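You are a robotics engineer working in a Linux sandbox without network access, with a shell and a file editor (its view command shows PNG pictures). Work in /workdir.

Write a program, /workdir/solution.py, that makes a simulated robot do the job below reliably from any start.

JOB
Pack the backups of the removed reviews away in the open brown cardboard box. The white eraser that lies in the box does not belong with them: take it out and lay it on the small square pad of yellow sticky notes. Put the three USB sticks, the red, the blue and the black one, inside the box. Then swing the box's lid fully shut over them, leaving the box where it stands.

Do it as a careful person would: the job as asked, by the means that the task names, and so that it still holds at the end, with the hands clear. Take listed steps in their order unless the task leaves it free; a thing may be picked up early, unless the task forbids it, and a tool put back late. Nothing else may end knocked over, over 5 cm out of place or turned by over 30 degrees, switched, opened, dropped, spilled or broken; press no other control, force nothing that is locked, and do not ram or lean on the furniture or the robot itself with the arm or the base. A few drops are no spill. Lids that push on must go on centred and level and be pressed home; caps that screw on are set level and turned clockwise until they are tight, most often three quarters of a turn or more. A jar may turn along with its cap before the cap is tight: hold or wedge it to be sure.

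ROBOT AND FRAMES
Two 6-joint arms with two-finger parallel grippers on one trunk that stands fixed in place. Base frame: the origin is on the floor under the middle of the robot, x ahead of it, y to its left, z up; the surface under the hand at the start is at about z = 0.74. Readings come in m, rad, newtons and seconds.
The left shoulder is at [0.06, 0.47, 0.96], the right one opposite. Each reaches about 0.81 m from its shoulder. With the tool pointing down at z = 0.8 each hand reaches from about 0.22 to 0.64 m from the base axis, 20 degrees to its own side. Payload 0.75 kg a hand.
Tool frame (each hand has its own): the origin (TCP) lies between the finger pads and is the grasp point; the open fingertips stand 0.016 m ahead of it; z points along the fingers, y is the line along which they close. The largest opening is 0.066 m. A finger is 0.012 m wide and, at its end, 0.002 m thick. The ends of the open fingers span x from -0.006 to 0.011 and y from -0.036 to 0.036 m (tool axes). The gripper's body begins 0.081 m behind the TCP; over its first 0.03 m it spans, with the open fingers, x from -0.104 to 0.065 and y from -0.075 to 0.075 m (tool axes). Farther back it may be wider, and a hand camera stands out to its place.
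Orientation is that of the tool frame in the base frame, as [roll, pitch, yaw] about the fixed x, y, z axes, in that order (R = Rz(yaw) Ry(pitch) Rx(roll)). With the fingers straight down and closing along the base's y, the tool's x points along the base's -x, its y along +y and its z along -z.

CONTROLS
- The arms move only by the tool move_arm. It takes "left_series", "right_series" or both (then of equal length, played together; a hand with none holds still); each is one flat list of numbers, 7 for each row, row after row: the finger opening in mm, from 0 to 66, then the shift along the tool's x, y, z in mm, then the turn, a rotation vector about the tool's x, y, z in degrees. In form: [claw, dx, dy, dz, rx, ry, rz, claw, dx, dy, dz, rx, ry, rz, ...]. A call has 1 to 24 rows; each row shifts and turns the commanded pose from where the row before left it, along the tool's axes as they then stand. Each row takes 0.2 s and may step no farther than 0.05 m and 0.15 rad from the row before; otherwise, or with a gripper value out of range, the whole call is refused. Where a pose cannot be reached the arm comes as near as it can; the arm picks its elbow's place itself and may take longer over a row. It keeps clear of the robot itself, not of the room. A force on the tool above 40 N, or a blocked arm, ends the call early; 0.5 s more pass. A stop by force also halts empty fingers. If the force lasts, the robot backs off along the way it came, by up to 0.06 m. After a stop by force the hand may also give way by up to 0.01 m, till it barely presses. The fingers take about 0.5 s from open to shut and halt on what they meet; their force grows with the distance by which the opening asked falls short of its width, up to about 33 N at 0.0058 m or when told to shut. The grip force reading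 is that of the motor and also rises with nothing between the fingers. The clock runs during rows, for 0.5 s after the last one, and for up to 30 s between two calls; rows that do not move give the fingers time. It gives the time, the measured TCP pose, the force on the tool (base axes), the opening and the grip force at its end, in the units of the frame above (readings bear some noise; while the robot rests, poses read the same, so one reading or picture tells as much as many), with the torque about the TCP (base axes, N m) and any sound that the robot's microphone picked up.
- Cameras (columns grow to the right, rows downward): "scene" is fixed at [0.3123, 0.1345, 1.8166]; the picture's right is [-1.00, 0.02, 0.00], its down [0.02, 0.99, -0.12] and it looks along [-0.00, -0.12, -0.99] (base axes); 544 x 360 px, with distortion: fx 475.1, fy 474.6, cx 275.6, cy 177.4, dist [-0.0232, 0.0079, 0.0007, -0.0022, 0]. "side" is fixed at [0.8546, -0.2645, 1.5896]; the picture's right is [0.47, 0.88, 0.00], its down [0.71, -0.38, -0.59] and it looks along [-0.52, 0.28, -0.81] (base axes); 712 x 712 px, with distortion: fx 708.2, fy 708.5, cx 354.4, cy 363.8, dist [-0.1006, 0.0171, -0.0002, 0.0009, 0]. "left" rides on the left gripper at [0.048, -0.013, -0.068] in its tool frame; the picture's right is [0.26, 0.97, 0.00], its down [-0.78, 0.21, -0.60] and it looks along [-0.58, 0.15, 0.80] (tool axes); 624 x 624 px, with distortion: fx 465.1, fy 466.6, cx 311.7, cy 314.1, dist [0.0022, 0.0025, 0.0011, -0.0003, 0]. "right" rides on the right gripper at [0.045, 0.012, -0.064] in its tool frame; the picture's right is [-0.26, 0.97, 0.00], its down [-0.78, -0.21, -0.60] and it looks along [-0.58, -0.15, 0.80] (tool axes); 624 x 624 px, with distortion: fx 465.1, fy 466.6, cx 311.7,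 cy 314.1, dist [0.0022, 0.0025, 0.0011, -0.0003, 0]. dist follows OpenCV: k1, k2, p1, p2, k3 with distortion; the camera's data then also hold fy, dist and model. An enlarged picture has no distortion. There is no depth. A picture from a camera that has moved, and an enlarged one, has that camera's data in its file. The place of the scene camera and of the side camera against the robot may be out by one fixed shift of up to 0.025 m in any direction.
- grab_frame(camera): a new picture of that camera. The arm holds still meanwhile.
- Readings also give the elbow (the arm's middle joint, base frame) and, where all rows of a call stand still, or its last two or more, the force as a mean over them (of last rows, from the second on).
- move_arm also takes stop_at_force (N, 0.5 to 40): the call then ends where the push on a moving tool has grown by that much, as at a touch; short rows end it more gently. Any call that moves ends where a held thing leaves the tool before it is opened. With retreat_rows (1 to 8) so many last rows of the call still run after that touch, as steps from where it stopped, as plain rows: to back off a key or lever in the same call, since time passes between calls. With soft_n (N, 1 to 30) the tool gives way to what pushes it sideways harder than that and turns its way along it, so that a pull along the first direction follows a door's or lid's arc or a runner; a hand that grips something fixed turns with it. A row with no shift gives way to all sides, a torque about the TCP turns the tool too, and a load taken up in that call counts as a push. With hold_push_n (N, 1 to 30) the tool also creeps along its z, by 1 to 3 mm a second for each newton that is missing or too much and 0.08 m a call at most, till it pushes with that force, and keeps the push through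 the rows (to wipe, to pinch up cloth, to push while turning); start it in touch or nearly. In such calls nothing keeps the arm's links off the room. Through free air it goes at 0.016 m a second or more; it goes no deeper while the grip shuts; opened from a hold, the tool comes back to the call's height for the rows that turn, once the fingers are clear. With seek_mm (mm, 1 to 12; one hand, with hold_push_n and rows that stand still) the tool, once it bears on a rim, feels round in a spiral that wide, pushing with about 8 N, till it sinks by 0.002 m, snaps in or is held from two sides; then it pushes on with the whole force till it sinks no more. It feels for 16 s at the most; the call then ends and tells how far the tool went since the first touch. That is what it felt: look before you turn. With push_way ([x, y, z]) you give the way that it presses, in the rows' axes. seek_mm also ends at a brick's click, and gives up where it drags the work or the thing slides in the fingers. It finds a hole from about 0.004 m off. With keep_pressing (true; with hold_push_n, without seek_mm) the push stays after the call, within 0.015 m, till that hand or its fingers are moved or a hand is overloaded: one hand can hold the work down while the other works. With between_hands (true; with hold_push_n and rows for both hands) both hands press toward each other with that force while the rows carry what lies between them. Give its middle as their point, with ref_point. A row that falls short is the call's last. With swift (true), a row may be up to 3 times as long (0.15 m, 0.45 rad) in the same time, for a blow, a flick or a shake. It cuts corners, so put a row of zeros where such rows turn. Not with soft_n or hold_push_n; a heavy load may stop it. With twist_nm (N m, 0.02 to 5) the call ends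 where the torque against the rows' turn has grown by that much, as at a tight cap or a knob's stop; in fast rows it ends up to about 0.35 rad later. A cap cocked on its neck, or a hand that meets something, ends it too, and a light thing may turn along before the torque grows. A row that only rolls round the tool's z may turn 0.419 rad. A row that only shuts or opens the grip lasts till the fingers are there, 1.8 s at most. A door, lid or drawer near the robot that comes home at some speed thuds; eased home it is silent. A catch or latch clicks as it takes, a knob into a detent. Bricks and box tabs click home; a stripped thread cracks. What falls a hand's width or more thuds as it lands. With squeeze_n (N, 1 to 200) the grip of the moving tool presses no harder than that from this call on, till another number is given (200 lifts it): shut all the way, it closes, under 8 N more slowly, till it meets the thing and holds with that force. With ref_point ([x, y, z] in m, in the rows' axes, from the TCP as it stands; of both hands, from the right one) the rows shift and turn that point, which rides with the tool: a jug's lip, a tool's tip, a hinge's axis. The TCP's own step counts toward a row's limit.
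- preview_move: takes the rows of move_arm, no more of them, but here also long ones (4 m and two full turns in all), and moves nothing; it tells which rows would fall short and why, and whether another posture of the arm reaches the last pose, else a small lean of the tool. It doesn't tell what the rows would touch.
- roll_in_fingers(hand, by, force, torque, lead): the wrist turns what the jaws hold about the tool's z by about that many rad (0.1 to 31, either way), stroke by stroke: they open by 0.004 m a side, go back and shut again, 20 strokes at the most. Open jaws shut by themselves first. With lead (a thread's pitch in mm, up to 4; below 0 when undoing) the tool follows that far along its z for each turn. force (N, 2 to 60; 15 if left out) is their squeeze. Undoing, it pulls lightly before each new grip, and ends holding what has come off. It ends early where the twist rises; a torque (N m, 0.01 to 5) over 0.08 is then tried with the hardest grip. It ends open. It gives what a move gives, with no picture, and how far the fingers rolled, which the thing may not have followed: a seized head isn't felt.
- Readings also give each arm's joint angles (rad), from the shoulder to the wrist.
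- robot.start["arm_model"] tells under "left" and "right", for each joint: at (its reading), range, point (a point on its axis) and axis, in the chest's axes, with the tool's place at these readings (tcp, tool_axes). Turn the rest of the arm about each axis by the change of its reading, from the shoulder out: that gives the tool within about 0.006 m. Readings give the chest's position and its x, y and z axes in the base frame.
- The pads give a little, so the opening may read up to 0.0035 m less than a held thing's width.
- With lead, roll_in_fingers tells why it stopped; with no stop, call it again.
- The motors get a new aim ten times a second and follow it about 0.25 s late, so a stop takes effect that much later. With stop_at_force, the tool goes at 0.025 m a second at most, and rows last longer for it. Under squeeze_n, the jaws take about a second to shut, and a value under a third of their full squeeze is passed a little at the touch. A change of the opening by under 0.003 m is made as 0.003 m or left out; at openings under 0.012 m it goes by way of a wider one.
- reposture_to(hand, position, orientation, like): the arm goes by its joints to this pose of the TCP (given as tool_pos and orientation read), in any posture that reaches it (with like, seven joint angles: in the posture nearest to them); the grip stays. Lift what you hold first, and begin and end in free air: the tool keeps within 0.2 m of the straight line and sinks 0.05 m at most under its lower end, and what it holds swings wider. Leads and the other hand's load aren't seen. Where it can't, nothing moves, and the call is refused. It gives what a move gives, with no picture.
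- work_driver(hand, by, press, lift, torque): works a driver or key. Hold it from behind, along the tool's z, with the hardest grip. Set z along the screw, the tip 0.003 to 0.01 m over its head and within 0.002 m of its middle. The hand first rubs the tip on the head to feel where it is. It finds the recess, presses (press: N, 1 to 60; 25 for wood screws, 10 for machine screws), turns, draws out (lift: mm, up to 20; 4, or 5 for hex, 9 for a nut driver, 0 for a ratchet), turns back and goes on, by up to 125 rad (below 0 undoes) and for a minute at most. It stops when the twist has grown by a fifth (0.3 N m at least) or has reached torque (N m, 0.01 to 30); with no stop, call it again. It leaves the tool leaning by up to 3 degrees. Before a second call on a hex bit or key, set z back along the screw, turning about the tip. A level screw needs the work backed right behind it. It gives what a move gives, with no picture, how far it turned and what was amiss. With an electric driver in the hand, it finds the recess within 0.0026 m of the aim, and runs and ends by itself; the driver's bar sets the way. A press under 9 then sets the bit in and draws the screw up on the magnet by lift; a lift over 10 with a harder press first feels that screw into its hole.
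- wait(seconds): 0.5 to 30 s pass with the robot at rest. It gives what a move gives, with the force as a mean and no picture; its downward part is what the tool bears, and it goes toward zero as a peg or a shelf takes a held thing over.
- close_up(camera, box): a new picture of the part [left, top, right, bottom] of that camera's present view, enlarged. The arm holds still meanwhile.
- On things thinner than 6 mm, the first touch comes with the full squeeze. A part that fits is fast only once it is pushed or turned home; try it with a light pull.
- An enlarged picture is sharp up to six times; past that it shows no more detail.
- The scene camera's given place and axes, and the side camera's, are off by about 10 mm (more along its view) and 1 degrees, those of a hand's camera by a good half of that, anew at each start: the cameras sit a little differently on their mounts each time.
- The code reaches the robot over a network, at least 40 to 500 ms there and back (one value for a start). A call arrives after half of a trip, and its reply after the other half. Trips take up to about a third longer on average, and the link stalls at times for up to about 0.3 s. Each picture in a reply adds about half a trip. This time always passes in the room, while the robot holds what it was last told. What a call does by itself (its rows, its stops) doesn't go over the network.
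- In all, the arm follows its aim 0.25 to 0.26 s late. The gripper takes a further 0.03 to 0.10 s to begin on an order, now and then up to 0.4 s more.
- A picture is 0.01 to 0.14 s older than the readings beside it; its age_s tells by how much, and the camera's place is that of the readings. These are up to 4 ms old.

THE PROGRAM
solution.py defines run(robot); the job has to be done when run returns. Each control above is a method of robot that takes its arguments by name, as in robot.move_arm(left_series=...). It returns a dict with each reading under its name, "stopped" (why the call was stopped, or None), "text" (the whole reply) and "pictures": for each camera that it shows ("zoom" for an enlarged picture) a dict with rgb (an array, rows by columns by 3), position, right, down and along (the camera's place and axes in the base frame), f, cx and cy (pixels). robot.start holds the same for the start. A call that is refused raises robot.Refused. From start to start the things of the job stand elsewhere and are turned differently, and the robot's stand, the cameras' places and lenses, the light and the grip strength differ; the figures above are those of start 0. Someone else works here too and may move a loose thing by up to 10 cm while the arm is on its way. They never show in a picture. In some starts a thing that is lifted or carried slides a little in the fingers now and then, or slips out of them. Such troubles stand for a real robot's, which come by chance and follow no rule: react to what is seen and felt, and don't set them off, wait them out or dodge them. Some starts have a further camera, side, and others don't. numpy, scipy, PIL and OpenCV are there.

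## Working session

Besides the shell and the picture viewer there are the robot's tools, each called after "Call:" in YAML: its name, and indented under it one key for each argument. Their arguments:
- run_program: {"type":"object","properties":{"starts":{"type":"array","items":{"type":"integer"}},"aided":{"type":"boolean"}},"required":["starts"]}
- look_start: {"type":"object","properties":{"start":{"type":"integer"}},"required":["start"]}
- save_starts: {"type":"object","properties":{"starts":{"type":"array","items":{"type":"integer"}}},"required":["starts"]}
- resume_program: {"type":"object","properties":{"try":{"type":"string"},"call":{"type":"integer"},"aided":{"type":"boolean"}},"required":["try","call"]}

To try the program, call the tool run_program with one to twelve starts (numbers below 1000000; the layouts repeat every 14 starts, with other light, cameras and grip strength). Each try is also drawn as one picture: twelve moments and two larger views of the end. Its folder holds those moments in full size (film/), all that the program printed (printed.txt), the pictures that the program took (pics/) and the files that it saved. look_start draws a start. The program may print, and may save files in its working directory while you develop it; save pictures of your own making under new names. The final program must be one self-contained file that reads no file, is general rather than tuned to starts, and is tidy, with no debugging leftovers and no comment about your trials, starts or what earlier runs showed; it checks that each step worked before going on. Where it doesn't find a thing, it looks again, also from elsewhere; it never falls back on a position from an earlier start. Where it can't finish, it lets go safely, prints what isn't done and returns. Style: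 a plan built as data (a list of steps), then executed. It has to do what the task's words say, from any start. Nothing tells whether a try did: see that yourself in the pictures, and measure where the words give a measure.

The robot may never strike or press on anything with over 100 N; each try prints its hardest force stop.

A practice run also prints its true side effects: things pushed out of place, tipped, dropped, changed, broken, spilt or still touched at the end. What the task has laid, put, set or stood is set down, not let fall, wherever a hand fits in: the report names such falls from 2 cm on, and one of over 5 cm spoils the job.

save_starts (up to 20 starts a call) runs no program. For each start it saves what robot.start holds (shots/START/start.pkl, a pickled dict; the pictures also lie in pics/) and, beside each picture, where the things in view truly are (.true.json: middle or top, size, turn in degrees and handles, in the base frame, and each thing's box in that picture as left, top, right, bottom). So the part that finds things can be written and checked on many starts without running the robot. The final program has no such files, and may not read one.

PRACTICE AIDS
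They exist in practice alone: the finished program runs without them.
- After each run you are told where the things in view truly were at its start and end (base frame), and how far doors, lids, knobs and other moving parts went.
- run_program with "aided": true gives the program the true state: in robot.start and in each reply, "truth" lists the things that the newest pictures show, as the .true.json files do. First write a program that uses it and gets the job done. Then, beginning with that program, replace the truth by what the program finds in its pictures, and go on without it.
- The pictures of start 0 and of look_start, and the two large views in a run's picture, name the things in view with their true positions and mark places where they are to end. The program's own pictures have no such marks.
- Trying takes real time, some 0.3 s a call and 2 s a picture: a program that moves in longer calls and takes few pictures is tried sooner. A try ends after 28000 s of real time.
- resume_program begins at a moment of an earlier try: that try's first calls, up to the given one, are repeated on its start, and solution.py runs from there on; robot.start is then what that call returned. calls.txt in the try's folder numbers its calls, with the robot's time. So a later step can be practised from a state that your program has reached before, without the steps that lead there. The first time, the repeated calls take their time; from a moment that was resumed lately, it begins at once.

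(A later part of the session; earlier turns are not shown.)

```bash
cd /workdir && cat src/20_vision.py src/30_world.py
```

```text
# ---------------------------------------------------------------- pictures

NEAR = 0.02


def desk_colour(rgb):
    """The colour of the white desk: that of the bright, nearly grey pixels."""
    pixels = rgb[::4, ::4].reshape(-1, 3) + 4.0
    level = pixels.mean(1)
    greyish = (level > np.percentile(level, 60)) & (pixels.max(1) < 1.35 * pixels.min(1))
    return np.median(pixels[greyish] if greyish.sum() > 50 else pixels, axis=0)


class View:
    """One picture: the pose that its camera reports, its lens and its colours."""

    def __init__(self, camera, picture, cast=None):
        self.camera = camera
        axes = np.stack([picture["right"], picture["down"], picture["along"]], 1)
        self.read = pose(picture["position"], Rotation.from_matrix(axes).as_matrix())
        focal = picture["f"], picture.get("fy", picture["f"])
        self.lens = np.array([[focal[0], 0, picture["cx"]], [0, focal[1], picture["cy"]], [0, 0, 1]])
        self.dist = np.array(picture.get("dist", np.zeros(5)), float)
        white = desk_colour(picture["rgb"])
        self.cast = white / white.mean() if cast is None else cast
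        image = (cv2.GaussianBlur(picture["rgb"], (0, 0), 0.6) + np.float32(4)) / np.float32(self.cast)
        self.image = image / np.float32(max(np.percentile(image[::4, ::4].mean(2), 85), 150))
        self.size = np.array(image.shape[1::-1])
        self.hidden = np.zeros(image.shape[:2], np.uint8)
        self.evidence_cache = {}

    def project(self, corners):
        """Pixels of the corners of blocks in the camera's frame.  What lies behind the lens is cut off."""
        if corners[:, 2].min() < NEAR:
            index = np.arange(len(corners))
            neighbours = index[:, None] ^ (1, 2, 4)
            ahead = corners[neighbours[index, corners[neighbours, 2].argmax(1)]]
            share = np.clip((NEAR - corners[:, 2]) / np.maximum(ahead[:, 2] - corners[:, 2], 1e-6), 0, 1)
            corners = corners + share[:, None] * (ahead - corners)
        x, y = (corners[:, :2] / np.maximum(corners[:, 2:], NEAR)).T
        k1, k2, p1, p2 = self.dist[:4]
        r2 = x * x + y * y
        near = r2 < 1.5
        gain = 1 + near * (k1 * r2 + k2 * r2 * r2)
        u = x * gain + near * (2 * p1 * x * y + p2 * (r2 + 2 * x * x))
        v = y * gain + near * (p1 * (r2 + 2 * y * y) + 2 * p2 * x * y)
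        return np.stack([u, v], -1) * self.lens.diagonal()[:2] + self.lens[:2, 2]

    def on_level(self, camera, pixels, height):
        """Where the rays through the pixels meet a level plane."""
        rays = cv2.undistortPoints(np.asarray(pixels, float).reshape(-1, 1, 2), self.lens, self.dist)[:, 0]
        rays = np.c_[rays, np.ones(len(rays))] @ camera[:3, :3].T
        return camera[:3, 3] + rays * (height - camera[2, 3]) / np.minimum(rays[:, 2:], -1e-3)

    def paint(self, corners, scale=1.0):
        """A mask of the convex parts, eight corner pixels each."""
        mask = np.zeros(np.int32(self.size[::-1] * scale), np.uint8)
        for part in np.clip(corners * scale, -3e4, 3e4).reshape(-1, 8, 2):
            cv2.fillConvexPoly(mask, cv2.convexHull(np.int32(part * 16)), 1, shift=4)
        return mask

    def hide(self, corners, margin):
        """Masks convex parts given in the camera's frame, and so many pixels round them."""
        self.hidden |= cv2.dilate(self.paint(self.project(corners)), np.ones((margin, margin), np.uint8))

    def evidence(self, name):
        """For each pixel: 1 where it has the thing's colour, -1 where not, 0 where it cannot be told."""
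        if name not in self.evidence_cache:
            red, green, blue = np.moveaxis(self.image, 2, 0)
            warm, gold, level = np.log(red / green), np.log(green / blue), (red + green + blue) / 3
            brown = np.minimum(np.minimum((warm - 0.12) / 0.07, (gold - 0.17) / 0.09), (gold - 0.55 * warm) / 0.05)
            tests = {
                "box": lambda: [brown],
                "pad": lambda: [(gold - 0.17) / 0.08, (0.14 + 0.05 * gold - warm) / 0.04, (level - 0.35) / 0.1],
                "eraser": lambda: [(0.24 - gold) / 0.08, (gold + 0.15) / 0.05, (0.3 - warm) / 0.1, (level - 0.24) / 0.08],
                "red stick": lambda: [(warm - 0.33) / 0.15, (0.55 * warm - gold) / 0.08],
                "blue stick": lambda: [(-gold - 0.16) / 0.08, (0.05 - warm) / 0.08],
                "black stick": lambda: [(0.48 - level) / 0.12, (0.26 - gold) / 0.08, (gold + 0.2) / 0.08, (0.3 - warm) / 0.1],
                "fingers": lambda: [(0.45 - level) / 0.2, np.maximum(-brown, (0.22 - level) / 0.05)],
            }
            found = np.clip(np.min(tests[name](), axis=0), -1, 1)
            if name == "box":
                found[(level < 0.15) | ((level < 0.42) & (found < 0))] = 0
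            self.evidence_cache[name] = found
        return np.float32(self.evidence_cache[name] * (self.hidden == 0))


def outline(corners):
    """Points along the outline of a union of convex parts: their edges' ends, shares of the way, normals."""
    hulls = [cv2.convexHull(np.float32(corners[k:k + 8]), returnPoints=False)[:, 0] + k
             for k in range(0, len(corners), 8)]
    spacing = np.clip(np.ptp(corners, axis=0).max() / 25, 1.5, 8)
    rows = []
    for hull in hulls:
        others = [np.float32(corners[other]) for other in hulls if other is not hull]
        for i, j in zip(hull, np.roll(hull, -1)):
            edge = corners[j] - corners[i]
            count = int(min(length(edge) / spacing, 80))
            normal = np.array([edge[1], -edge[0]]) / max(length(edge), 1e-6)
            normal *= np.sign(normal @ (corners[i] - corners[hull].mean(0)))
            for share in (np.arange(count) + 0.5) / max(count, 1):
                outside = tuple(corners[i] + share * edge + 2 * normal)
                if all(cv2.pointPolygonTest(other, outside, False) < 0 for other in others):
                    rows.append((i, j, share, *normal))
    rows = np.array(rows).reshape(-1, 5)
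    return rows[:, :2].astype(int), rows[:, 2:3], rows[:, 3:]


def match_edges(view, evidence, corners, span):
    """Seeks the thing's edge across its expected outline, up to span pixels to either side."""
    ends, share, normal = outline(corners)
    if not len(ends):
        return ends, normal, normal

    def across(image, points, steps):
        grid = np.float32(points[:, None] + steps[:, None] * normal[:, None])
        return cv2.remap(image, grid[..., 0], grid[..., 1], cv2.INTER_LINEAR, borderValue=0)

    points = corners[ends[:, 0]] * (1 - share) + corners[ends[:, 1]] * share
    width = int(np.clip(span // 3, 3, 8))
    steps = np.arange(-span, span + 1.0)
    sums = np.cumsum(across(evidence, points, np.arange(-span - width - 1, span + width + 1.0)), axis=1)
    inside = (sums[:, width:-width - 1] - sums[:, :-2 * width - 1]) / width
    outside = (sums[:, width + 1:-width] - sums[:, 2 * width + 1:]) / width
    score = (inside + outside) * (inside > 0.35) * (outside > 0.35) * (1 - 0.3 * (steps / span) ** 2)
    points = points + normal * steps[score.argmax(1), None]
    profile = across(view.image, points, np.arange(-3.0, 4))
    contrast = profile[:, 0] - profile[:, -1]
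    inner = np.einsum("nkc,nc->nk", profile - profile[:, -1:], contrast) / ((contrast ** 2).sum(1, keepdims=True) + 1e-6)
    points += normal * (np.clip(inner, 0, 1).sum(1, keepdims=True) - 3.5)
    good = (score.max(1) > 0.8) & (points > 4).all(1) & (points < view.size - 5).all(1)
    return ends[good], points[good], normal[good]


def count_visible(evidence, corners):
    """The number of outline points at which the picture can tell the thing from its ground."""
    ends, share, normal = outline(corners)
    if not len(ends):
        return 0
    points = corners[ends[:, 0]] * (1 - share) + corners[ends[:, 1]] * share
    grid = np.float32(np.stack([points - 3 * normal, points + 3 * normal]))
    inside, outside = cv2.remap(evidence, grid[..., 0], grid[..., 1], cv2.INTER_NEAREST, borderValue=0)
    return int(((inside != 0) & (outside < 0)).sum())


def edge_errors(corners, matches):
    """How many pixels the model's edges lie outside the matched ones."""
    ends, points, normal = matches
    edge = corners[ends[:, 1]] - corners[ends[:, 0]]
    across = edge[:, ::-1] * (1, -1) / length(edge)[:, None]
    return ((corners[ends[:, 0]] - points) * across).sum(1) * np.sign((across * normal).sum(1))


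def fit_outline(view, evidence, draw, mean, cov, first, span):
    """Finds the parameters for which draw() gives the outline in the picture.

    They have the prior mean and cov, and the search begins at the corner pixels first.
    Returns them, their covariance, the number of edge points that fit and the update's chi-square.
    """
    root = np.linalg.cholesky(cov + 1e-12 * np.eye(len(mean)))
    z, corners = np.zeros(len(mean)), first
    spans = [span]
    while spans[-1] > 4:
        spans.append(max(int(spans[-1] * 0.6), 4))
    for span in spans + [4]:
        matches = match_edges(view, evidence, corners, span)
        if len(matches[0]) < 8:
            return mean, cov, 0, 0.0
        corners = draw(mean + root @ z)
        slopes = [(draw(mean + root @ (z + 1e-3 * e)) - corners) / 1e-3 for e in np.eye(len(z))]
        errors = edge_errors(corners, matches)
        jacobian = np.stack([edge_errors(corners + 1e-3 * s, matches) - errors for s in slopes], 1) / 1e-3
        scale, step = span / 5, np.zeros(len(z))
        noise = scale * max(1.0, len(errors) / 30) ** 0.5
        weight = np.ones(len(errors))
        for _ in range(8):
            information = jacobian.T @ (jacobian * weight[:, None]) / noise ** 2 + np.eye(len(z))
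            step = -np.linalg.solve(information, jacobian.T @ (weight * errors) / noise ** 2 + z)
            weight = 1 / (1 + ((errors + jacobian @ step) / scale) ** 2)
        z = z + step
        corners = draw(mean + root @ z)
    fitting = int((np.abs(edge_errors(corners, matches)) < 1.5).sum())
    return mean + root @ z, root @ np.linalg.inv(information) @ root.T, fitting, float(z @ z)


def best_shift(view, evidence, corners, span):
    """The shift of at most span pixels at which the parts cover the most evidence, and that amount."""
    scale = 0.25 if np.ptp(corners, axis=0).max() > 150 else 0.5
    mask = np.float32(view.paint(corners, scale))
    small = cv2.resize(evidence, mask.shape[::-1], interpolation=cv2.INTER_AREA)
    pad = int(span * scale)
    cover = cv2.matchTemplate(np.pad(small, pad), mask, cv2.TM_CCORR)
    _, amount, _, place = cv2.minMaxLoc(cover)
    return (np.array(place) - pad) / scale, amount / scale ** 2



def fit_grip(view, name, lens, grip):
    """The pose in the tool frame of a held thing, which may have slid or turned between the fingers."""
    def slid(x):
        return pose(TIP + x[:3]) @ pose(rotation=turn(x[3:])) @ pose(-TIP) @ grip

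    def draw(x):
        return view.project(apply(lens @ slid(x), cuboid(*upright(SIZE[name]))))

    evidence, spread = view.evidence(name), np.diag(np.square([0.006, 0.0007, 0.002, 0.02, 0.1, 0.02]))
    x, _, fitting, chi_square = fit_outline(view, evidence, draw, np.zeros(6), spread, draw(np.zeros(6)), 36)
    LOG("grip", name, fitting, count_visible(evidence, draw(x)), "%.1f" % chi_square, x)  #DEV
    return slid(x) if fitting > max(20, 0.6 * count_visible(evidence, draw(x))) and chi_square < 30 else grip

# ---------------------------------------------------------------- what is known

# Standard deviations of: joint offsets, the shift and turn of the arm's foot, those of the hand.
ARM_ERROR = np.r_[0.02, 0.015, 0.02, 0.04, 0.045, 0.05, [0.005] * 3, [0.006] * 3, [0.0025] * 3, [0.005] * 3]
FIXED_CAMERA_ERROR = np.r_[0.015, 0.015, 0.02, [0.018] * 3]
MOUNT_ERROR = np.r_[[0.005] * 3, [0.006] * 3]
PICTURE_ERROR = np.r_[[0.0005] * 3, [0.002] * 3]


class World:
    """A Kalman filter over the errors of arms and cameras and the places of the things.

    A thing's state is x, y, yaw and, for the box, the lid's angle, else the height of its foot.
    """

    def __init__(self, start):
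        self.mean, self.cov, self.slots = np.zeros(0), np.zeros((0, 0)), {}
        self.chain = {hand: Chain(start, hand) for hand in HANDS}
        self.fixed = [camera for camera in ("scene", "side") if camera in start["pictures"]]
        self.cast, self.read_mount, self.mount, self.mounted = {}, {}, {}, set()
        for camera, picture in start["pictures"].items():
            view = View(camera, picture)
            self.cast[camera] = view.cast
            if camera in HANDS:
                self.read_mount[camera] = self.mount[camera] = inverse(read_tool(start, camera)) @ view.read
                self.begin(camera, np.zeros(18), ARM_ERROR)
            else:
                self.begin(camera, np.zeros(6), FIXED_CAMERA_ERROR)

    def begin(self, name, mean, sigma):
        """Starts the estimate of something afresh."""
        if name not in self.slots:
            self.slots[name] = len(self.mean) + np.arange(len(mean))
            self.mean, self.cov = np.r_[self.mean, mean], np.pad(self.cov, (0, len(mean)))
        slot = self.slots[name]
        self.mean[slot], self.cov[slot, :], self.cov[:, slot] = mean, 0, 0
        self.loosen(name, sigma)

    def loosen(self, name, sigma):
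        self.cov[self.slots[name], self.slots[name]] += np.square(sigma)

    def lay(self, name, frame):
        """Notes that a thing was let go of at about this pose."""
        state = (*frame[:2, 3], np.arctan2(frame[1, 0], frame[0, 0]), self.floor_at(frame[:3, 3], name))
        self.begin(name, state, (0.008, 0.008, 0.15, 0.0005))

    def set_lid(self, angle):
        self.mean[self.slots["box"][3]] = angle

    def copy(self):
        twin = copy.copy(self)
        twin.mean, twin.cov, twin.slots = self.mean.copy(), self.cov.copy(), dict(self.slots)
        return twin

    def restore(self, twin):
        self.mean, self.cov, self.slots = twin.mean.copy(), twin.cov.copy(), dict(twin.slots)

    def forget(self, name):
        self.slots.pop(name, None)

    def __contains__(self, name):
        return name in self.slots

    def __getitem__(self, name):
        return self.mean[self.slots[name]].copy()

    def frame(self, name, state=None):
        """The pose of a thing's foot."""
        x, y, yaw, last = self[name] if state is None else state
        return pose((x, y, DESK if name == "box" else DESK + last), about(2, yaw))

    def corners(self, name, state=None):
        """The corners of a thing's convex parts."""
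        state = self[name] if state is None else state
        points = cuboid(*upright(SIZE[name]))
        if name == "box":
            points = np.vstack([points, apply(lid_frame(state[3]), np.vstack([cuboid(*LID), cuboid(*FLAP)]))])
        return apply(self.frame(name, state), points)

    def in_box(self, point, margin=0.0):
        local = apply(inverse(self.frame("box")), [(*point[:2], DESK)])[0]
        return bool((np.abs(local[:2]) < np.array(SIZE["box"][:2]) / 2 - margin).all())

    def foot(self, hand, error):
        shoulder = self.chain[hand].shoulder
        return pose(shoulder) @ shift(error[6:12]) @ pose(-shoulder)

    def true_tool(self, hand, read, error=None):
        """Where the tool truly is when it reads so."""
        chain, error = self.chain[hand], self[hand] if error is None else error
        q = chain.solve(read)
        plain, offset = chain.tool(np.stack([q, q + error[:6]]))
        return self.foot(hand, error) @ offset @ inverse(plain) @ read @ shift(error[12:])

    def joints(self, hand, tool):
        """The joint angles, as they would read, at which the tool truly has these poses."""
        error = self[hand]
        return self.chain[hand].solve(inverse(self.foot(hand, error)) @ tool @ inverse(shift(error[12:]))) - error[:6]

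    def links(self, hand, q):
        """True poses of forearm, wrist link and tool at these joint readings."""
        error = self[hand]
        fore, palm, tool = (self.foot(hand, error) @ link for link in self.chain[hand].links(q + error[:6]))
        return fore, palm, tool @ shift(error[12:])

    def strain(self, hand, q):
        """How far joint readings lie outside the arm's good range, as read or in truth."""
        chain = self.chain[hand]
        return np.maximum(chain.strain(q), chain.strain(q + self[hand][:6] * (0, 0, 1, 0, 0, 0)))

    def camera(self, view, error=None):
        """The true pose of the camera that took a picture."""
        name = view.camera
        if name in HANDS:
            return self.true_tool(name, view.read @ inverse(self.read_mount[name]), error) @ self.mount[name]
        return view.read @ shift(self[name] if error is None else error)

    def pixels(self, view, points):
        return view.project(apply(inverse(self.camera(view)), points))

    def fit_mount(self, view, opening):
        """Finds where a hand's camera sits from the outline of the fingers."""
        def draw(error):
            return view.project(apply(inverse(self.read_mount[view.camera] @ shift(error)), finger_corners(opening)))

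        evidence, first = view.evidence("fingers"), draw(np.zeros(6))
        first = first + best_shift(view, evidence, first, 80)[0]
        error, _, fitting, _ = fit_outline(view, evidence, draw, np.zeros(6), np.diag(MOUNT_ERROR ** 2), first, 40)
        if fitting >= 60:
            self.mount[view.camera] = self.read_mount[view.camera] @ shift(error)
            self.mounted.add(view.camera)
        LOG("mount", view.camera, fitting, error)  #DEV

    def evidence(self, view, name, inside):
        """The thing's evidence, without what the box hides of things inside or outside it."""
        if name == "box" or "box" not in self:
            return view.evidence(name)
        box = self.pixels(view, self.corners("box"))
        hidden = view.paint(box[8:] if inside else box)
        if inside:
            hidden |= 1 - view.paint(np.repeat(box[1:8:2], 2, axis=0))
        reach = 3 + 2 * int(min(np.ptp(box, axis=0).max() / 60, 8))
        return view.evidence(name) * (cv2.dilate(hidden, np.ones((reach, reach), np.uint8)) == 0)

    def floor_at(self, point, name):
        """The height over the desk of what a thing at this point lies on."""
        if "box" in self and self.in_box(point):
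            return FLOOR
        if name != "pad" and "pad" in self and length(point[:2] - self["pad"][:2]) < SIZE["pad"][0] / 2:
            return SIZE["pad"][2]
        return 0.0

    def candidates(self, view, name):
        """States of the blobs that have the thing's colour and size, best first."""
        camera, size, found = self.camera(view), np.array(SIZE[name]), []
        for inside in (False, True):
            mask = np.uint8(self.evidence(view, name, inside) > 0.1)
            mask = cv2.morphologyEx(mask, cv2.MORPH_CLOSE, np.ones((3, 3), np.uint8))
            contours, family = cv2.findContours(mask, cv2.RETR_CCOMP, cv2.CHAIN_APPROX_SIMPLE)
            for k, contour in enumerate(contours):
                if family[0, k, 3] >= 0 or cv2.contourArea(contour) < 20:
                    continue
                hull = cv2.convexHull(contour)[:, 0]
                rim = view.on_level(camera, hull, DESK + inside * FLOOR + size[2] / 2)[:, :2]
                middle, sides, angle = cv2.minAreaRect(np.float32(rim * 1000))
                middle, yaw = np.array(middle) / 1000, np.radians(angle + 90 * (sides[1] > sides[0]))
                ratio = np.sort(sides)[::-1] / 1000 / size[:2]
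                solid = cv2.contourArea(contour) / cv2.contourArea(hull)
                if (0.75 < ratio[0] < 1.4 and 0.45 < ratio[1] < 1.2 + 1.4 * size[2] / size[1] and solid > 0.6
                        and within_reach(middle) and inside == ("box" in self and self.in_box(middle))):
                    found.append((length(np.log(ratio)), np.r_[middle, yaw, self.floor_at(middle, name)]))
        return [state for _, state in sorted(found, key=lambda entry: entry[0])]

    def spot(self, view, name, near=None):
        """Looks for a small thing anywhere in a picture, nearest to a point first.  Tells whether it is there."""
        states = self.candidates(view, name)
        if near is not None:
            states.sort(key=lambda state: length(state[:2] - near[:2]))
        for state in states[:4]:
            kept = self.copy()
            self.begin(name, state, (0.02, 0.02, 0.3, 0.0005))
            if self.fuse(view, name, span=6 if view.camera in self.fixed else 12):
                return True
            self.restore(kept)
        return False

    def box_guesses(self, views, lids):
        """A few unlike states of the box that cover the brown best in all the pictures; the first gives their place."""
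        point, scored, guesses = self.brown_spot(views[0]), [], []
        camera = self.camera(views[0])
        for yaw, lid in itertools.product(np.radians(np.arange(0, 360, 6)), lids if point is not None else ()):
            state, score = np.r_[point[:2], yaw, lid], 0.0
            for view in views:
                corners = self.pixels(view, self.corners("box", state))
                offset, cover = best_shift(view, view.evidence("box"), corners, 0.22 * view.lens[0, 0])
                score += cover / max(np.maximum(view.evidence("box"), 0).sum(), 1000)
                if view is views[0]:
                    ends = view.on_level(camera, [corners.mean(0), corners.mean(0) + offset], DESK + 0.09)
                    state[:2] += (ends[1] - ends[0])[:2]
            scored.append((score, state))
        for _, state in sorted(scored, key=lambda entry: -entry[0]):
            if len(guesses) < 3 and all(length(wrap(state[2:] - guess[2:])) > 0.6 for guess in guesses):
                guesses.append(state)
        return guesses

    def brown_spot(self, view):
        """The middle of the largest patch of cardboard within reach, or None."""
        _, _, stats, middles = cv2.connectedComponentsWithStats(np.uint8(view.evidence("box") > 0.3))
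        camera = self.camera(view)
        for k in 1 + np.argsort(-stats[1:, cv2.CC_STAT_AREA])[:5]:
            point = view.on_level(camera, middles[k], DESK + 0.08)[0]
            area = stats[k, cv2.CC_STAT_AREA] * (length(point - camera[:3, 3]) / view.lens[0, 0]) ** 2
            if area > 0.006 and within_reach(point):
                return point
        return None

    def fuse_box(self, view, span=0):
        """Takes in the box's outline, which may lie up to span pixels from where it is expected."""
        first = self.pixels(view, self.corners("box"))
        if span:
            first = first + best_shift(view, view.evidence("box"), first, span)[0]
        return self.fuse(view, "box", first, 24 if view.camera in HANDS else 8)

    def box_misfit(self, view):
        """The share of the box's picture that disagrees with its estimate, but for a thin rim."""
        evidence, mask = view.evidence("box"), view.paint(self.pixels(view, self.corners("box")))
        rim = np.ones((11 if view.camera in HANDS else 5,) * 2, np.uint8)
        ring = cv2.dilate(mask, rim, iterations=12) > cv2.dilate(mask, rim)
        wrong = (evidence[cv2.erode(mask, rim) > 0] < -0.5).sum() + (evidence[ring] > 0.5).sum()
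        return wrong / max((evidence[mask > 0] != 0).sum(), 0.04 * mask.size if view.camera in HANDS else 500)

    def fuse(self, view, name, first=None, span=12):
        """Fits a thing's outline in a picture and takes it in.  Tells whether it agreed with the estimate."""
        slots = np.r_[self.slots[view.camera], self.slots[name]]
        count = len(self.slots[view.camera])
        lookup = {}

        def draw(x):
            key = x[:count].tobytes()
            if key not in lookup:
                lookup[key] = self.camera(view, x[:count])
            return view.project(apply(inverse(lookup[key] @ shift(x[-6:])), self.corners(name, x[count:-6])))

        mean, prior = np.r_[self.mean[slots], np.zeros(6)], self.cov[np.ix_(slots, slots)]
        cov = np.diag(np.r_[np.zeros(len(slots)), PICTURE_ERROR ** 2])
        cov[:-6, :-6] = prior
        first = draw(mean) if first is None else first
        evidence = self.evidence(view, name, name != "box" and "box" in self and self.in_box(self[name]))
        fitted, cov, fitting, chi_square = fit_outline(view, evidence, draw, mean, cov, first, span)
        visible = count_visible(evidence, draw(fitted))
        LOG("fuse", view.camera, name, fitting, visible, round(chi_square, 1))  #DEV
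        if fitting < max(14, 0.5 * visible) or chi_square > 40:
            return False
        gain = np.linalg.solve(prior + 1e-12 * np.eye(len(slots)), self.cov[slots]).T
        self.mean += gain @ (fitted - mean)[:-6]
        self.cov -= gain @ (prior - cov[:-6, :-6]) @ gain.T
        self.cov = (self.cov + self.cov.T) / 2
        return True


def read_tool(reply, hand):
    return pose(reply[hand + "_tool_pos"], Rotation.from_euler("xyz", reply[hand + "_orientation"]).as_matrix())


def within_reach(point):
    return 0.15 < point[0] < 0.72 and abs(point[1]) < 0.62



def nearest_hand(point):
    return "left" if point[1] > 0 else "right"


def other_hand(hand):
    return HANDS[1 - HANDS.index(hand)]
```

```bash
cd /workdir && cat src/40_plan.py
```

```text
# ---------------------------------------------------------------- clearance

def skin(corners, spacing):
    """Points over the surface of a block with eight corners, given in mm or as cuboid() orders them."""
    block = np.reshape(corners, (2, 2, 2, 3))
    counts = [2 + int(length(np.diff(block, axis=k)).max() / spacing) for k in range(3)]
    grid = np.stack(np.meshgrid(*[np.linspace(0, 1, n) for n in counts], indexing="ij"), -1).reshape(-1, 3)
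    grid = grid[((grid == 0) | (grid == 1)).any(1)]
    return np.einsum("ni,nj,nk,ijkc->nc", *np.stack([1 - grid.T, grid.T], -1), block)


def taper(front, back, spacing):
    """The skin between two rectangles, each (x0, x1, y0, y1, z) in mm."""
    corners = [(x, y, end[4]) for end in (front, back) for x in end[:2] for y in end[2:4]]
    return skin(np.array(corners) / 1000, spacing)


FINGER = np.vstack([taper((-1.2, 8.8, 0.2, 1.7, 16), (-21, 20, 6, 26, -40), 0.009),
                    taper((-24, 24, 6, 27, -47), (-28, 28, 6, 28, -56), 0.015),
                    taper((-21, 21, 6, 27, -64), (-21, 21, 6, 27, -75), 0.025)])
GRIPPER = np.vstack([taper((-19, 19, -76, 76, -75), (-27, 27, -76, 76, -98), 0.012),
                     taper((-40, 40, -20, 20, -95), (-30, 30, -24, 24, -135), 0.018),
                     taper((-106, -50, -27, 27, -90), (-106, -35, -27, 27, -145), 0.018)])
WRIST_LINK = taper((-30, 30, -32, 32, 70), (-20, 20, -32, 32, -20), 0.018)
FOREARM = np.vstack([taper((-25, 25, -32, 32, 15), (-25, 25, -32, 32, -110), 0.018),
                     taper((-18, 18, -18, 18, -120), (-18, 18, -18, 18, -280), 0.019)])
PLATFORM = ((-0.3, -0.7, 0.70), (0.205, 0.7, 0.865))


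def block_distance(points, low, high):
    """Signed distance of points from a block along the axes."""
    low, high = np.float32(low), np.float32(high)
    x, y, z = (np.abs(points[..., k] - (low[k] + high[k]) / 2) - (high[k] - low[k]) / 2 for k in range(3))
    outside = np.sqrt(np.maximum(x, 0) ** 2 + np.maximum(y, 0) ** 2 + np.maximum(z, 0) ** 2)
    return outside + np.minimum(np.maximum(np.maximum(x, y), z), 0)


def wall_distance(points, inside):
    """Signed distance from the box's walls for points in its frame; beyond the walls all counts as solid."""
    if not inside:
        return block_distance(points, *upright(SIZE["box"]))
    flat = np.minimum(*(SIZE["box"][k] / 2 - WALL - np.abs(points[..., k]) for k in range(2)))
    above = points[..., 2] - SIZE["box"][2]
    return np.hypot(np.maximum(flat, 0), np.maximum(above, 0)) + np.minimum(np.maximum(flat, above), 0)


def full_size(name):
    """A thing's size, with room for a stick's plug at either end."""
    return np.array(SIZE[name]) + (2 * PLUG * (name in STICKS), 0, 0)


def seen_from(frame, points):
    return apply(np.float32(inverse(frame)), points)


def arm_hull(world, hand, q):
    """Corners of blocks that hold the gripper and the forearm."""
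    fore, _, tool = world.links(hand, q)
    return np.vstack([apply(tool, cuboid((-0.12, -0.09, -0.22), (0.08, 0.09, -0.06))),
                      apply(tool, cuboid((-0.04, -0.07, -0.06), (0.04, 0.07, 0.03))),
                      apply(fore, cuboid((-0.05, -0.05, -0.35), (0.05, 0.05, 0.04)))])


class Room:
    """Measures how near one arm, and what it holds, comes to the things round it."""

    def __init__(self, world, hand, held=None, grip=None, ignore=(), inside=None):
        self.world, self.hand, self.inside = world, hand, inside
        self.lid = np.array(LID)
        if inside is not None:
            self.lid[int(inside), 2] = 0.03 if inside else -0.03
        lens = world.mount[hand] @ pose((0, 0, -0.012))
        self.gripper = np.vstack([GRIPPER, apply(lens, skin(cuboid([-0.009] * 3, [0.009] * 3), 0.012))])
        self.load = np.zeros((0, 3)) if held is None else apply(grip, skin(cuboid(*upright(full_size(held))), 0.012))
        self.things = [name for name in ("eraser", "pad") + STICKS if name in world and name != held and name not in ignore]

    def points(self, q, opening, load=None):
        """Points of the load and fingers, and of the rest of the arm."""
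        fore, palm, tool = map(np.float32, self.world.links(self.hand, q))
        finger = FINGER + np.multiply.outer(np.asarray(opening) / 2, (0, 1, 0))[..., None, :]
        near = [apply(tool, np.float32(part)) for part in (self.load if load is None else load, finger, finger * (1, -1, 1))]
        far = [apply(frame, np.float32(part)) for frame, part in ((tool, self.gripper), (palm, WRIST_LINK), (fore, FOREARM))]
        return np.concatenate(near, -2), np.concatenate(far, -2)

    def gaps(self, q, opening, load=None):
        """The least distances from the box's walls, its lid, the furniture and the small things."""
        near, far = self.points(q, opening, load)
        both, box = np.concatenate([near, far], -2), self.world.frame("box")
        walls = wall_distance(seen_from(box, both), self.inside).min(-1)
        local = seen_from(box @ lid_frame(self.world["box"][3]), both)
        cover = np.minimum(block_distance(local, *self.lid), block_distance(local, *FLAP)).min(-1)
        furniture = np.minimum(far[..., 2].min(-1) - DESK - 0.02, block_distance(both[..., ::3, :], *PLATFORM).min(-1))
        things = np.ones(walls.shape)
        for name in self.things:
            frame, (low, high) = self.world.frame(name), upright(full_size(name))
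            if (length(near[..., 0, :] - frame[:3, 3]) < 0.15).any():
                things = np.minimum(things, block_distance(seen_from(frame, near), low - 0.05 * UP, high).min(-1))
        return np.stack([walls, cover, furniture, things], -1)

    def height(self, q, opening):
        """How high the lowest point of fingers and load is over the desk."""
        return self.points(q, opening)[0][..., 2].min(-1) - DESK


def crowding(gap):
    """The cost of coming so near to something."""
    return np.exp(-np.maximum(gap, 0) / 0.004) * 10 + np.exp(-np.maximum(gap, 0) / 0.015) * 2 + np.maximum(-gap, 0) * 4000


def minimise(cost, low, high, quick, start=None):
    """Searches a box of parameters by differential evolution.  quick is a cheap part of the cost, to sift by."""
    random = np.random.default_rng(0)
    low, high = np.array(low, float), np.array(high, float)
    if start is None:
        pool = random.uniform(low, high, (8000, len(low)))
        pool = pool[np.argsort(quick(pool) + random.uniform(0, 40, 8000))[:500]]
    else:
        pool = np.clip(start + random.normal(0, 0.03, (30, len(low))) * (high - low) * (np.arange(30) > 0)[:, None], low, high)
    costs = cost(pool)
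    for count in np.linspace(70, 20, 70).astype(int)[0 if start is None else 55:]:
        order = np.argsort(costs)[:count]
        pool, costs = pool[order], costs[order]
        leader, one, other = (pool[random.integers(n, size=count)] for n in (count // 4, count, count))
        young = pool + random.uniform(0.4, 0.9, (count, 1)) * (leader - pool + one - other) * (random.random(pool.shape) < 0.85)
        young = np.where(young < low, (pool + low) / 2, np.where(young > high, (pool + high) / 2, young))
        hopeful = np.flatnonzero(quick(young) < costs)
        if len(hopeful):
            young_costs = cost(young[hopeful])
            better = young_costs < costs[hopeful]
            pool[hopeful[better]], costs[hopeful[better]] = young[hopeful[better]], young_costs[better]
    return pool[costs.argmin()], costs.min()


def plan_path(room, begin, end, opening):
    """Joint angles from begin to end, by way of up to two corners, clear of things and no higher than need be."""
    world, hand, random = room.world, room.hand, np.random.default_rng(1)
    ends = np.stack([begin, end])
    tools = world.links(hand, ends)[2]
    at_ends = np.minimum(room.gaps(ends, opening).min(-1), room.height(ends, opening) - 0.03)

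    def badness(corners):
        legs = []
        for a, b in zip(corners, corners[1:]):
            legs.append(np.linspace(a, b, 2 + int(np.abs((b - a) * (0.6, 0.6, 0.35, 0.2, 0.2, 0.08)).sum() / 0.02)))
        q = np.vstack(legs)
        tool = world.links(hand, q)[2]
        way = np.r_[0, np.cumsum(length(np.diff(apply(tool, [(0, 0, 0), (-0.08, 0, -0.1)]), axis=0)).max(-1))]
        wanted = np.minimum(0.035, np.minimum(at_ends[0] + 0.25 * way, at_ends[1] + 0.25 * (way[-1] - way)) - 0.003)
        gap = np.minimum(room.gaps(q, opening).min(-1), room.height(q, opening) - 0.03)
        short = np.maximum(wanted - gap, 0).max()
        return 60 * short + way[-1] + 0.05 * len(corners) + np.maximum(tool[:, 2, 3].max() - DESK - 0.15, 0), short

    def corner(share):
        tool = world.links(hand, begin + share * (end - begin))[2]
        inward = world.chain[hand].shoulder[:2] - tool[:2, 3]
        offset = np.r_[inward / length(inward) * random.uniform(0, 0.09) + random.normal(0, 0.03, 2), 0]
        offset[2] = random.uniform(min(tools[:, 2, 3].min(), DESK + 0.2), DESK + 0.33) - tool[2, 3]
        return world.joints(hand, moved(tool, offset))

    best = [begin, end]
    cost, short = badness(best)
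    for trial in range(600):
        if short <= 0 and (len(best) == 2 or trial > 90) or short < 0.006 and trial > 250:
            break
        if trial % 2 and trial > 40 and len(best) > 2:
            middle = [q + random.normal(0, 0.05, 6) for q in best[1:-1]]
        else:
            middle = [corner(share) for share in ([random.random()] if random.random() < 0.4 else random.uniform((0, 0.7), (0.3, 1)))]
        if max(world.strain(hand, q) for q in middle) == 0:
            trial_cost, trial_short = badness([begin, *middle, end])
            if trial_cost < cost:
                best, cost, short = [begin, *middle, end], trial_cost, trial_short
    LOG("path", len(best), "short %.4f" % short, "trials", trial)  #DEV
    return best[1:]


def pointing_down(yaw, lean=(0.0, 0.0)):
    """Tool rotations with the fingers down and the wrist leaning toward the base's x and y by lean."""
    lean = np.asarray(lean, float)
    tilt = np.stack([-lean[..., 1], lean[..., 0], np.zeros(lean.shape[:-1])], -1)
    return turn(tilt) @ about(2, yaw) @ about(1, np.pi)


def plan_view(world, hand, points, distance, roll=None, lowest=DESK + 0.28):
    """Joint angles at which the hand's camera sees the points from above, clear of the fingers."""
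    middle, mount = np.mean(points, axis=0), world.mount[hand]
    room = Room(world, hand) if "box" in world else None

    def joints(p):
        rotation = pointing_down(p[:, 0], p[:, 1:3])
        ray = np.c_[p[:, 3:5], np.ones(len(p))]
        aim = apply(mount, ray / length(ray)[:, None] * p[:, 5:6] * distance)
        return world.joints(hand, pose(middle - (rotation @ aim[..., None])[..., 0], rotation))

    def quick(p):
        q = joints(p)
        tool = world.links(hand, q)[2]
        seen = apply(inverse(tool @ mount), points)
        x, y = np.moveaxis(seen[..., :2] / np.maximum(seen[..., 2:], 0.01), -1, 0)
        outside = np.maximum(np.maximum(np.abs(x), np.abs(y)) - 0.58, 0) + np.maximum(np.minimum(np.abs(x) - 0.2, y + 0.28), 0)
        sight = tool[:, :3, 3] + tool[:, :3, :3] @ mount[:3, 3] - middle
        return (100 * world.strain(hand, q) + 30 * outside.mean(-1) + 200 * np.maximum(lowest - tool[:, 2, 3], 0)
                + 100 * np.maximum(0.24 - tool[:, 0, 3], 0) + 6 * (length(sight[:, :2]) / length(sight)) ** 2
                + 2 * length(p[:, 1:3]) ** 2 + 3 * (p[:, 5] - 1) ** 2 + 3 * np.abs(q[:, 5] - (roll or 0)) * (0.1 if roll is None else 1))

    def cost(p):
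        return quick(p) + (crowding(room.gaps(joints(p), 0.066).min(-1) - 0.03) if room and lowest < DESK + 0.27 else 0)

    return joints(minimise(cost, (-np.pi, -0.6, -0.6, -0.3, -0.5, 0.8), (np.pi, 0.6, 0.6, 0.3, 0.1, 1.6), quick)[0][None])[0]



APPROACH = np.array([0.0, 0.2, 0.55, 1.0])    # shares of the way up from a grip or a set-down that are checked


def fingertips(opening):
    """The outer corners of the two fingertips, in the tool frame."""
    return TIP + cuboid((-0.005, -1), (0.005, 1))[:, [0, 1, 1]] * np.stack(
        np.broadcast_arrays(1, np.asarray(opening) / 2 + 0.002, 0), -1)[..., None, :]


def column(world, hand, tool, offset):
    """Joint angles along the straight way from the tool's poses to those shifted by offset."""
    return world.joints(hand, moved(tool[:, None], APPROACH[:, None] * offset[:, None]))


def hold(along, pitch, height=0.002):
    """A thing's pose in the tool frame, gripped so far along it with the fingers so much pitched."""
    tip = np.stack(np.broadcast_arrays(along, 0, height + 0.005 * np.abs(np.sin(pitch))), -1)
    return pose(TIP) @ inverse(pose(tip, about(1, np.pi + pitch)))


class Stance:
    """A tool pose at a thing's level, and the straight way up from it."""

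    tool = offset = rise = None

    def above(self, height):
        return moved(self.tool, self.offset * height / self.rise)


class Grasp(Stance):
    """The best way for a hand to take a thing: tool pose, opening, way up, and the thing's pose in the hand."""

    def __init__(self, world, hand, name, pitch=None, start=None):
        frame, size = world.frame(name), SIZE[name]
        room = Room(world, hand, ignore=[name], inside=world.in_box(world[name]))
        rise = self.rise = 0.095 if room.inside else 0.07
        self.pitch, self.yaw = pitch, world[name][2]
        if start is not None:
            self.yaw = start.yaw + wrap(self.yaw - start.yaw, np.pi)
            frame = pose(frame[:3, 3], about(2, self.yaw))

        def unpack(p):
            side, along, across, skew, tilt, roll, spare = p[:, :7].T
            height = (size[1] + spare + 0.004) / 2 * np.abs(np.sin(roll))
            grip = hold(along, tilt, height)
            tool = frame @ pose(np.outer(across, (0, 1, 0)), about(2, np.pi * (side > 0)))
            tool = tool @ pose(np.c_[along, 0 * along, height], about(2, skew) @ about(0, roll))
            return tool @ pose(-np.c_[along, 0 * along, height]) @ inverse(grip), size[1] + spare, np.c_[p[:, 7:], 0 * side + rise], grip

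        def quick(p):
            tool, _, offset, _ = unpack(p)
            _, along, across, skew, tilt, roll, spare = p[:, :7].T
            free = (spare - size[1] * (1 / np.cos(skew) - 1)) / 2 - np.abs(across) - 0.005 * np.abs(np.sin(skew))
            sideways = np.abs(np.einsum("nk,nk->n", offset, tool[:, :3, 1])) * size[2] / rise
            return (400 * world.strain(hand, column(world, hand, tool, offset)).max(-1) + 0.6 * crowding(free - sideways)
                    + (along / 0.012) ** 2 + (across / 0.008) ** 2 + (skew / 0.25) ** 2 + (roll * 0.012 / size[2] / 0.14) ** 2
                    + (tilt / 0.6) ** 2 + (0 if pitch is None else (tilt - pitch) ** 2 / 0.05) + (length(p[:, 7:]) / 0.05) ** 2)

        def cost(p):
            tool, opening, offset, _ = unpack(p)
            gaps = room.gaps(column(world, hand, tool, offset), opening[:, None]).min(1)
            return quick(p) + crowding(gaps) @ (1, 1, 1, 0.6)

        limit = np.array([1, 0.35 * size[0], 0.008, 0.33, 0.8, 0.3, 0.03, 0.06, 0.06])
        self.p, self.cost = minimise(cost, np.where(np.arange(9) == 6, 0.008, -limit), limit, quick, start and start.p)
        self.tool, self.opening, self.offset, self.grip = (part[0] for part in unpack(self.p[None]))
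        self.gaps = room.gaps(column(world, hand, self.tool[None], self.offset[None]), self.opening).min(1)[0]  #DEV


class SetDown(Stance):
    """The best way to lay a held thing on the pad, in the box or on the desk for the other hand.

    Without a grip, it also chooses how the fingers had best be pitched against the thing.
    """

    def __init__(self, world, hand, name, target, grip=None, start=None):
        size, room = SIZE[name], Room(world, hand, ignore=[name, target], inside=target == "box")
        body = skin(cuboid(*upright(full_size(name))), 0.018)
        self.opening = size[1] + 0.007
        if target == "box":
            frame, span, rise = world.frame("box") @ pose(FLOOR * UP), (0.055, 0.035), 0.095
        elif target == "pad":
            frame, span, rise = world.frame("pad") @ pose(SIZE["pad"][2] * UP), (0.004, 0.004), 0.06
        else:
            frame, span, rise = pose((0.44, 0.0, DESK)), (0.085, 0.25), 0.06
        helper = world.chain[other_hand(hand)].shoulder
        later = [world.chain[nearest_hand(world[stick])].shoulder for stick in STICKS
                 if stick != name and stick in world and not world.in_box(world[stick])]

        def unpack(p):
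            held = hold(0.0, p[:, 7]) if grip is None else np.broadcast_to(grip, (len(p), 4, 4))
            tool = frame @ pose(p[:, :3] * (1, 1, 0), about(2, p[:, 2]) @ about(1, p[:, 3]) @ about(0, p[:, 4])) @ inverse(held)
            lowest = np.minimum(apply(tool @ held, cuboid(*upright(size)))[..., 2].min(-1),
                                apply(tool, fingertips(size[1]))[..., 2].min(-1))
            return moved(tool, np.outer(frame[2, 3] - lowest, UP)), np.c_[p[:, 5:7], 0 * lowest + rise], held

        def preference(p):
            """On the pad the middle; in the box out of the way of later sticks; on the desk near the other hand."""
            point = apply(frame, p[:, :3] * (1, 1, 0))
            if target == "pad":
                return length(p[:, :2] / span) ** 2
            if target == "box":
                return sum(30 * (length(frame[:3, 3] - shoulder) - length(point - shoulder)) / len(later) for shoulder in later)
            toward = (helper - point)[:, :2]
            cramped = np.maximum(0.08 - block_distance(seen_from(world.frame("box"), point), *upright(SIZE["box"])), 0)
            return (40 * np.maximum(length(toward) - 0.55, 0) + (cramped / 0.02) ** 2
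                    + 2 * np.sin(p[:, 2] - np.arctan2(toward[:, 1], toward[:, 0])) ** 2)

        def quick(p):
            tool, offset, _ = unpack(p)
            return (400 * world.strain(hand, column(world, hand, tool, offset)).max(-1) + preference(p)
                    + (length(p[:, 3:5]) / 0.17) ** 2 + (length(p[:, 5:7]) / 0.05) ** 2 + (p[:, 7] / 0.5) ** 2)

        def gaps(p):
            tool, offset, held = unpack(p)
            return room.gaps(column(world, hand, tool, offset), self.opening, apply(held, body)[:, None]).min(1)

        weights, limit = (1, 1, 1, 0.3 if room.inside else 2), np.array([*span, 4.0, 0.4, 0.4, 0.05, 0.05, 0.7 * (grip is None)])
        self.p, self.cost = minimise(lambda p: quick(p) + crowding(gaps(p)) @ weights, -limit, limit, quick, start)
        self.tool, self.offset, _ = (part[0] for part in unpack(self.p[None]))
        self.pitch, self.rise = self.p[7], rise
        self.gaps = gaps(self.p[None])[0]  #DEV


def plan_route(world, name, target, hands):
    """Chooses the hand, its grasp and where it takes the thing: to the target, or to the desk for the other hand."""
    options, hands = [], sorted(hands, key=lambda hand: hand != nearest_hand(world[name]))

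    def route(hand, place):
        grasp = Grasp(world, hand, name, SetDown(world, hand, name, place).pitch)
        return grasp, SetDown(world, hand, name, place, grasp.grip)

    def reaches(hand, thing):
        return length(world[thing][:2] - world.chain[hand].shoulder[:2]) < 0.78

    for hand in hands:
        if reaches(hand, name) and reaches(hand, target):
            grasp, down = route(hand, target)
            options.append((grasp.cost + down.cost, hand, grasp, target))
            LOG("route", hand, "%.1f %.1f" % (grasp.cost, down.cost), grasp.gaps, down.gaps)  #DEV
            if down.cost < 8 and grasp.cost < 14:
                return options[-1][1:]
    for hand in hands if len(hands) > 1 else ():
        if reaches(hand, name) and reaches(other_hand(hand), target):
            grasp, down = route(hand, "desk")
            if grasp.cost + down.cost + 6 < min([np.inf] + [option[0] for option in options]):
                after = world.copy()
                after.lay(name, down.tool @ grasp.grip)
                second = Grasp(after, other_hand(hand), name).cost + SetDown(after, other_hand(hand), name, target).cost
                options.append((grasp.cost + down.cost + second + 2, hand, grasp, "desk"))
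                LOG("relay", hand, "%.1f %.1f %.1f" % (grasp.cost, down.cost, second), after[name])  #DEV
    if not options:
        raise Failed(f"the {name} or the {target} is out of reach")
    return min(options, key=lambda option: option[0])[1:]


class LidSweep:
    """The best way for the shut fingers to push the lid from behind along its arc: joint angles on the way."""

    def __init__(self, world, hand):
        self.hand, box, room, first = hand, world.frame("box"), Room(world, hand), max(world["box"][3], 0.15)
        fingers = np.vstack([FINGER, FINGER * (1, -1, 1)])
        fingers = fingers[fingers[:, 2] > -0.045]

        def tools(p, angles):
            lid = box @ lid_frame(angles)
            share = (angles / LID_OPEN)[:, None]
            lean = p[:, None, 3:5] * share + p[:, None, 5:7] * (1 - share)
            rotation = pointing_down(np.repeat(p[:, 2], len(angles)), lean.reshape(-1, 2)).reshape(len(p), -1, 3, 3)
            tip = apply(lid, np.c_[p[:, 0], -p[:, 1], 0 * p[:, 0]]).swapaxes(0, 1)
            tool = pose(tip, rotation) @ pose(-TIP)
            local = apply(np.float32(inverse(lid) @ tool), np.float32(fingers))
            depth = np.where(local[..., 1] > LID[0][1] - 0.003, -local[..., 2], 0).max(-1)
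            return moved(tool, depth[..., None] * lid[:, :3, 2]), depth

        def way(p, count):
            angles = np.linspace(first, 0, count)
            tool, depth = tools(p, angles)
            behind = moved(tool[:, :1], 0.022 * (box @ lid_frame(first))[:3, 2])
            poses = np.concatenate([behind, tool, moved(tool[:, -1:], 0.04 * UP)], 1)
            return world.joints(hand, poses), np.r_[first, angles, 0], depth

        def quick(p):
            q = world.joints(hand, pose(apply(box @ lid_frame(first), np.c_[p[:, 0], -p[:, 1], 0 * p[:, 0] + 0.03]),
                                        pointing_down(p[:, 2], p[:, 3:5])) @ pose(-TIP))
            return (400 * world.strain(hand, q) + (p[:, 0] / 0.04) ** 2 + ((p[:, 1] - 0.11) / 0.008) ** 2
                    + (length(p[:, 3:5]) / 0.6) ** 2 + (length(p[:, 5:7]) / 0.4) ** 2)

        def cost(p):
            q, angles, depth = way(p, 5)
            far = room.points(q, 0.0)[1]
            local = apply(np.float32(inverse(box @ lid_frame(angles))), far)
            gap = np.minimum(block_distance(local, *LID).min((1, 2)), block_distance(far, *PLATFORM).min((1, 2)))
            return (quick(p) + 400 * world.strain(hand, q).max(-1) + 10 * np.abs(np.diff(q, axis=1)).max((1, 2)) ** 2
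                    + crowding(gap - 0.01) + (depth.max(-1) / 0.012) ** 2)

        self.p, self.cost = minimise(cost, (-0.06, 0.09, -np.pi, -0.9, -0.9, -0.7, -0.7), (0.06, 0.12, np.pi, 0.9, 0.9, 0.7, 0.7), quick)
        q = way(self.p[None], 2 + int(first / 0.16))[0][0]
        self.behind, self.arc, self.above = q[0], q[1:-1], q[-1]
        self.depth = way(self.p[None], 5)[2]  #DEV
```

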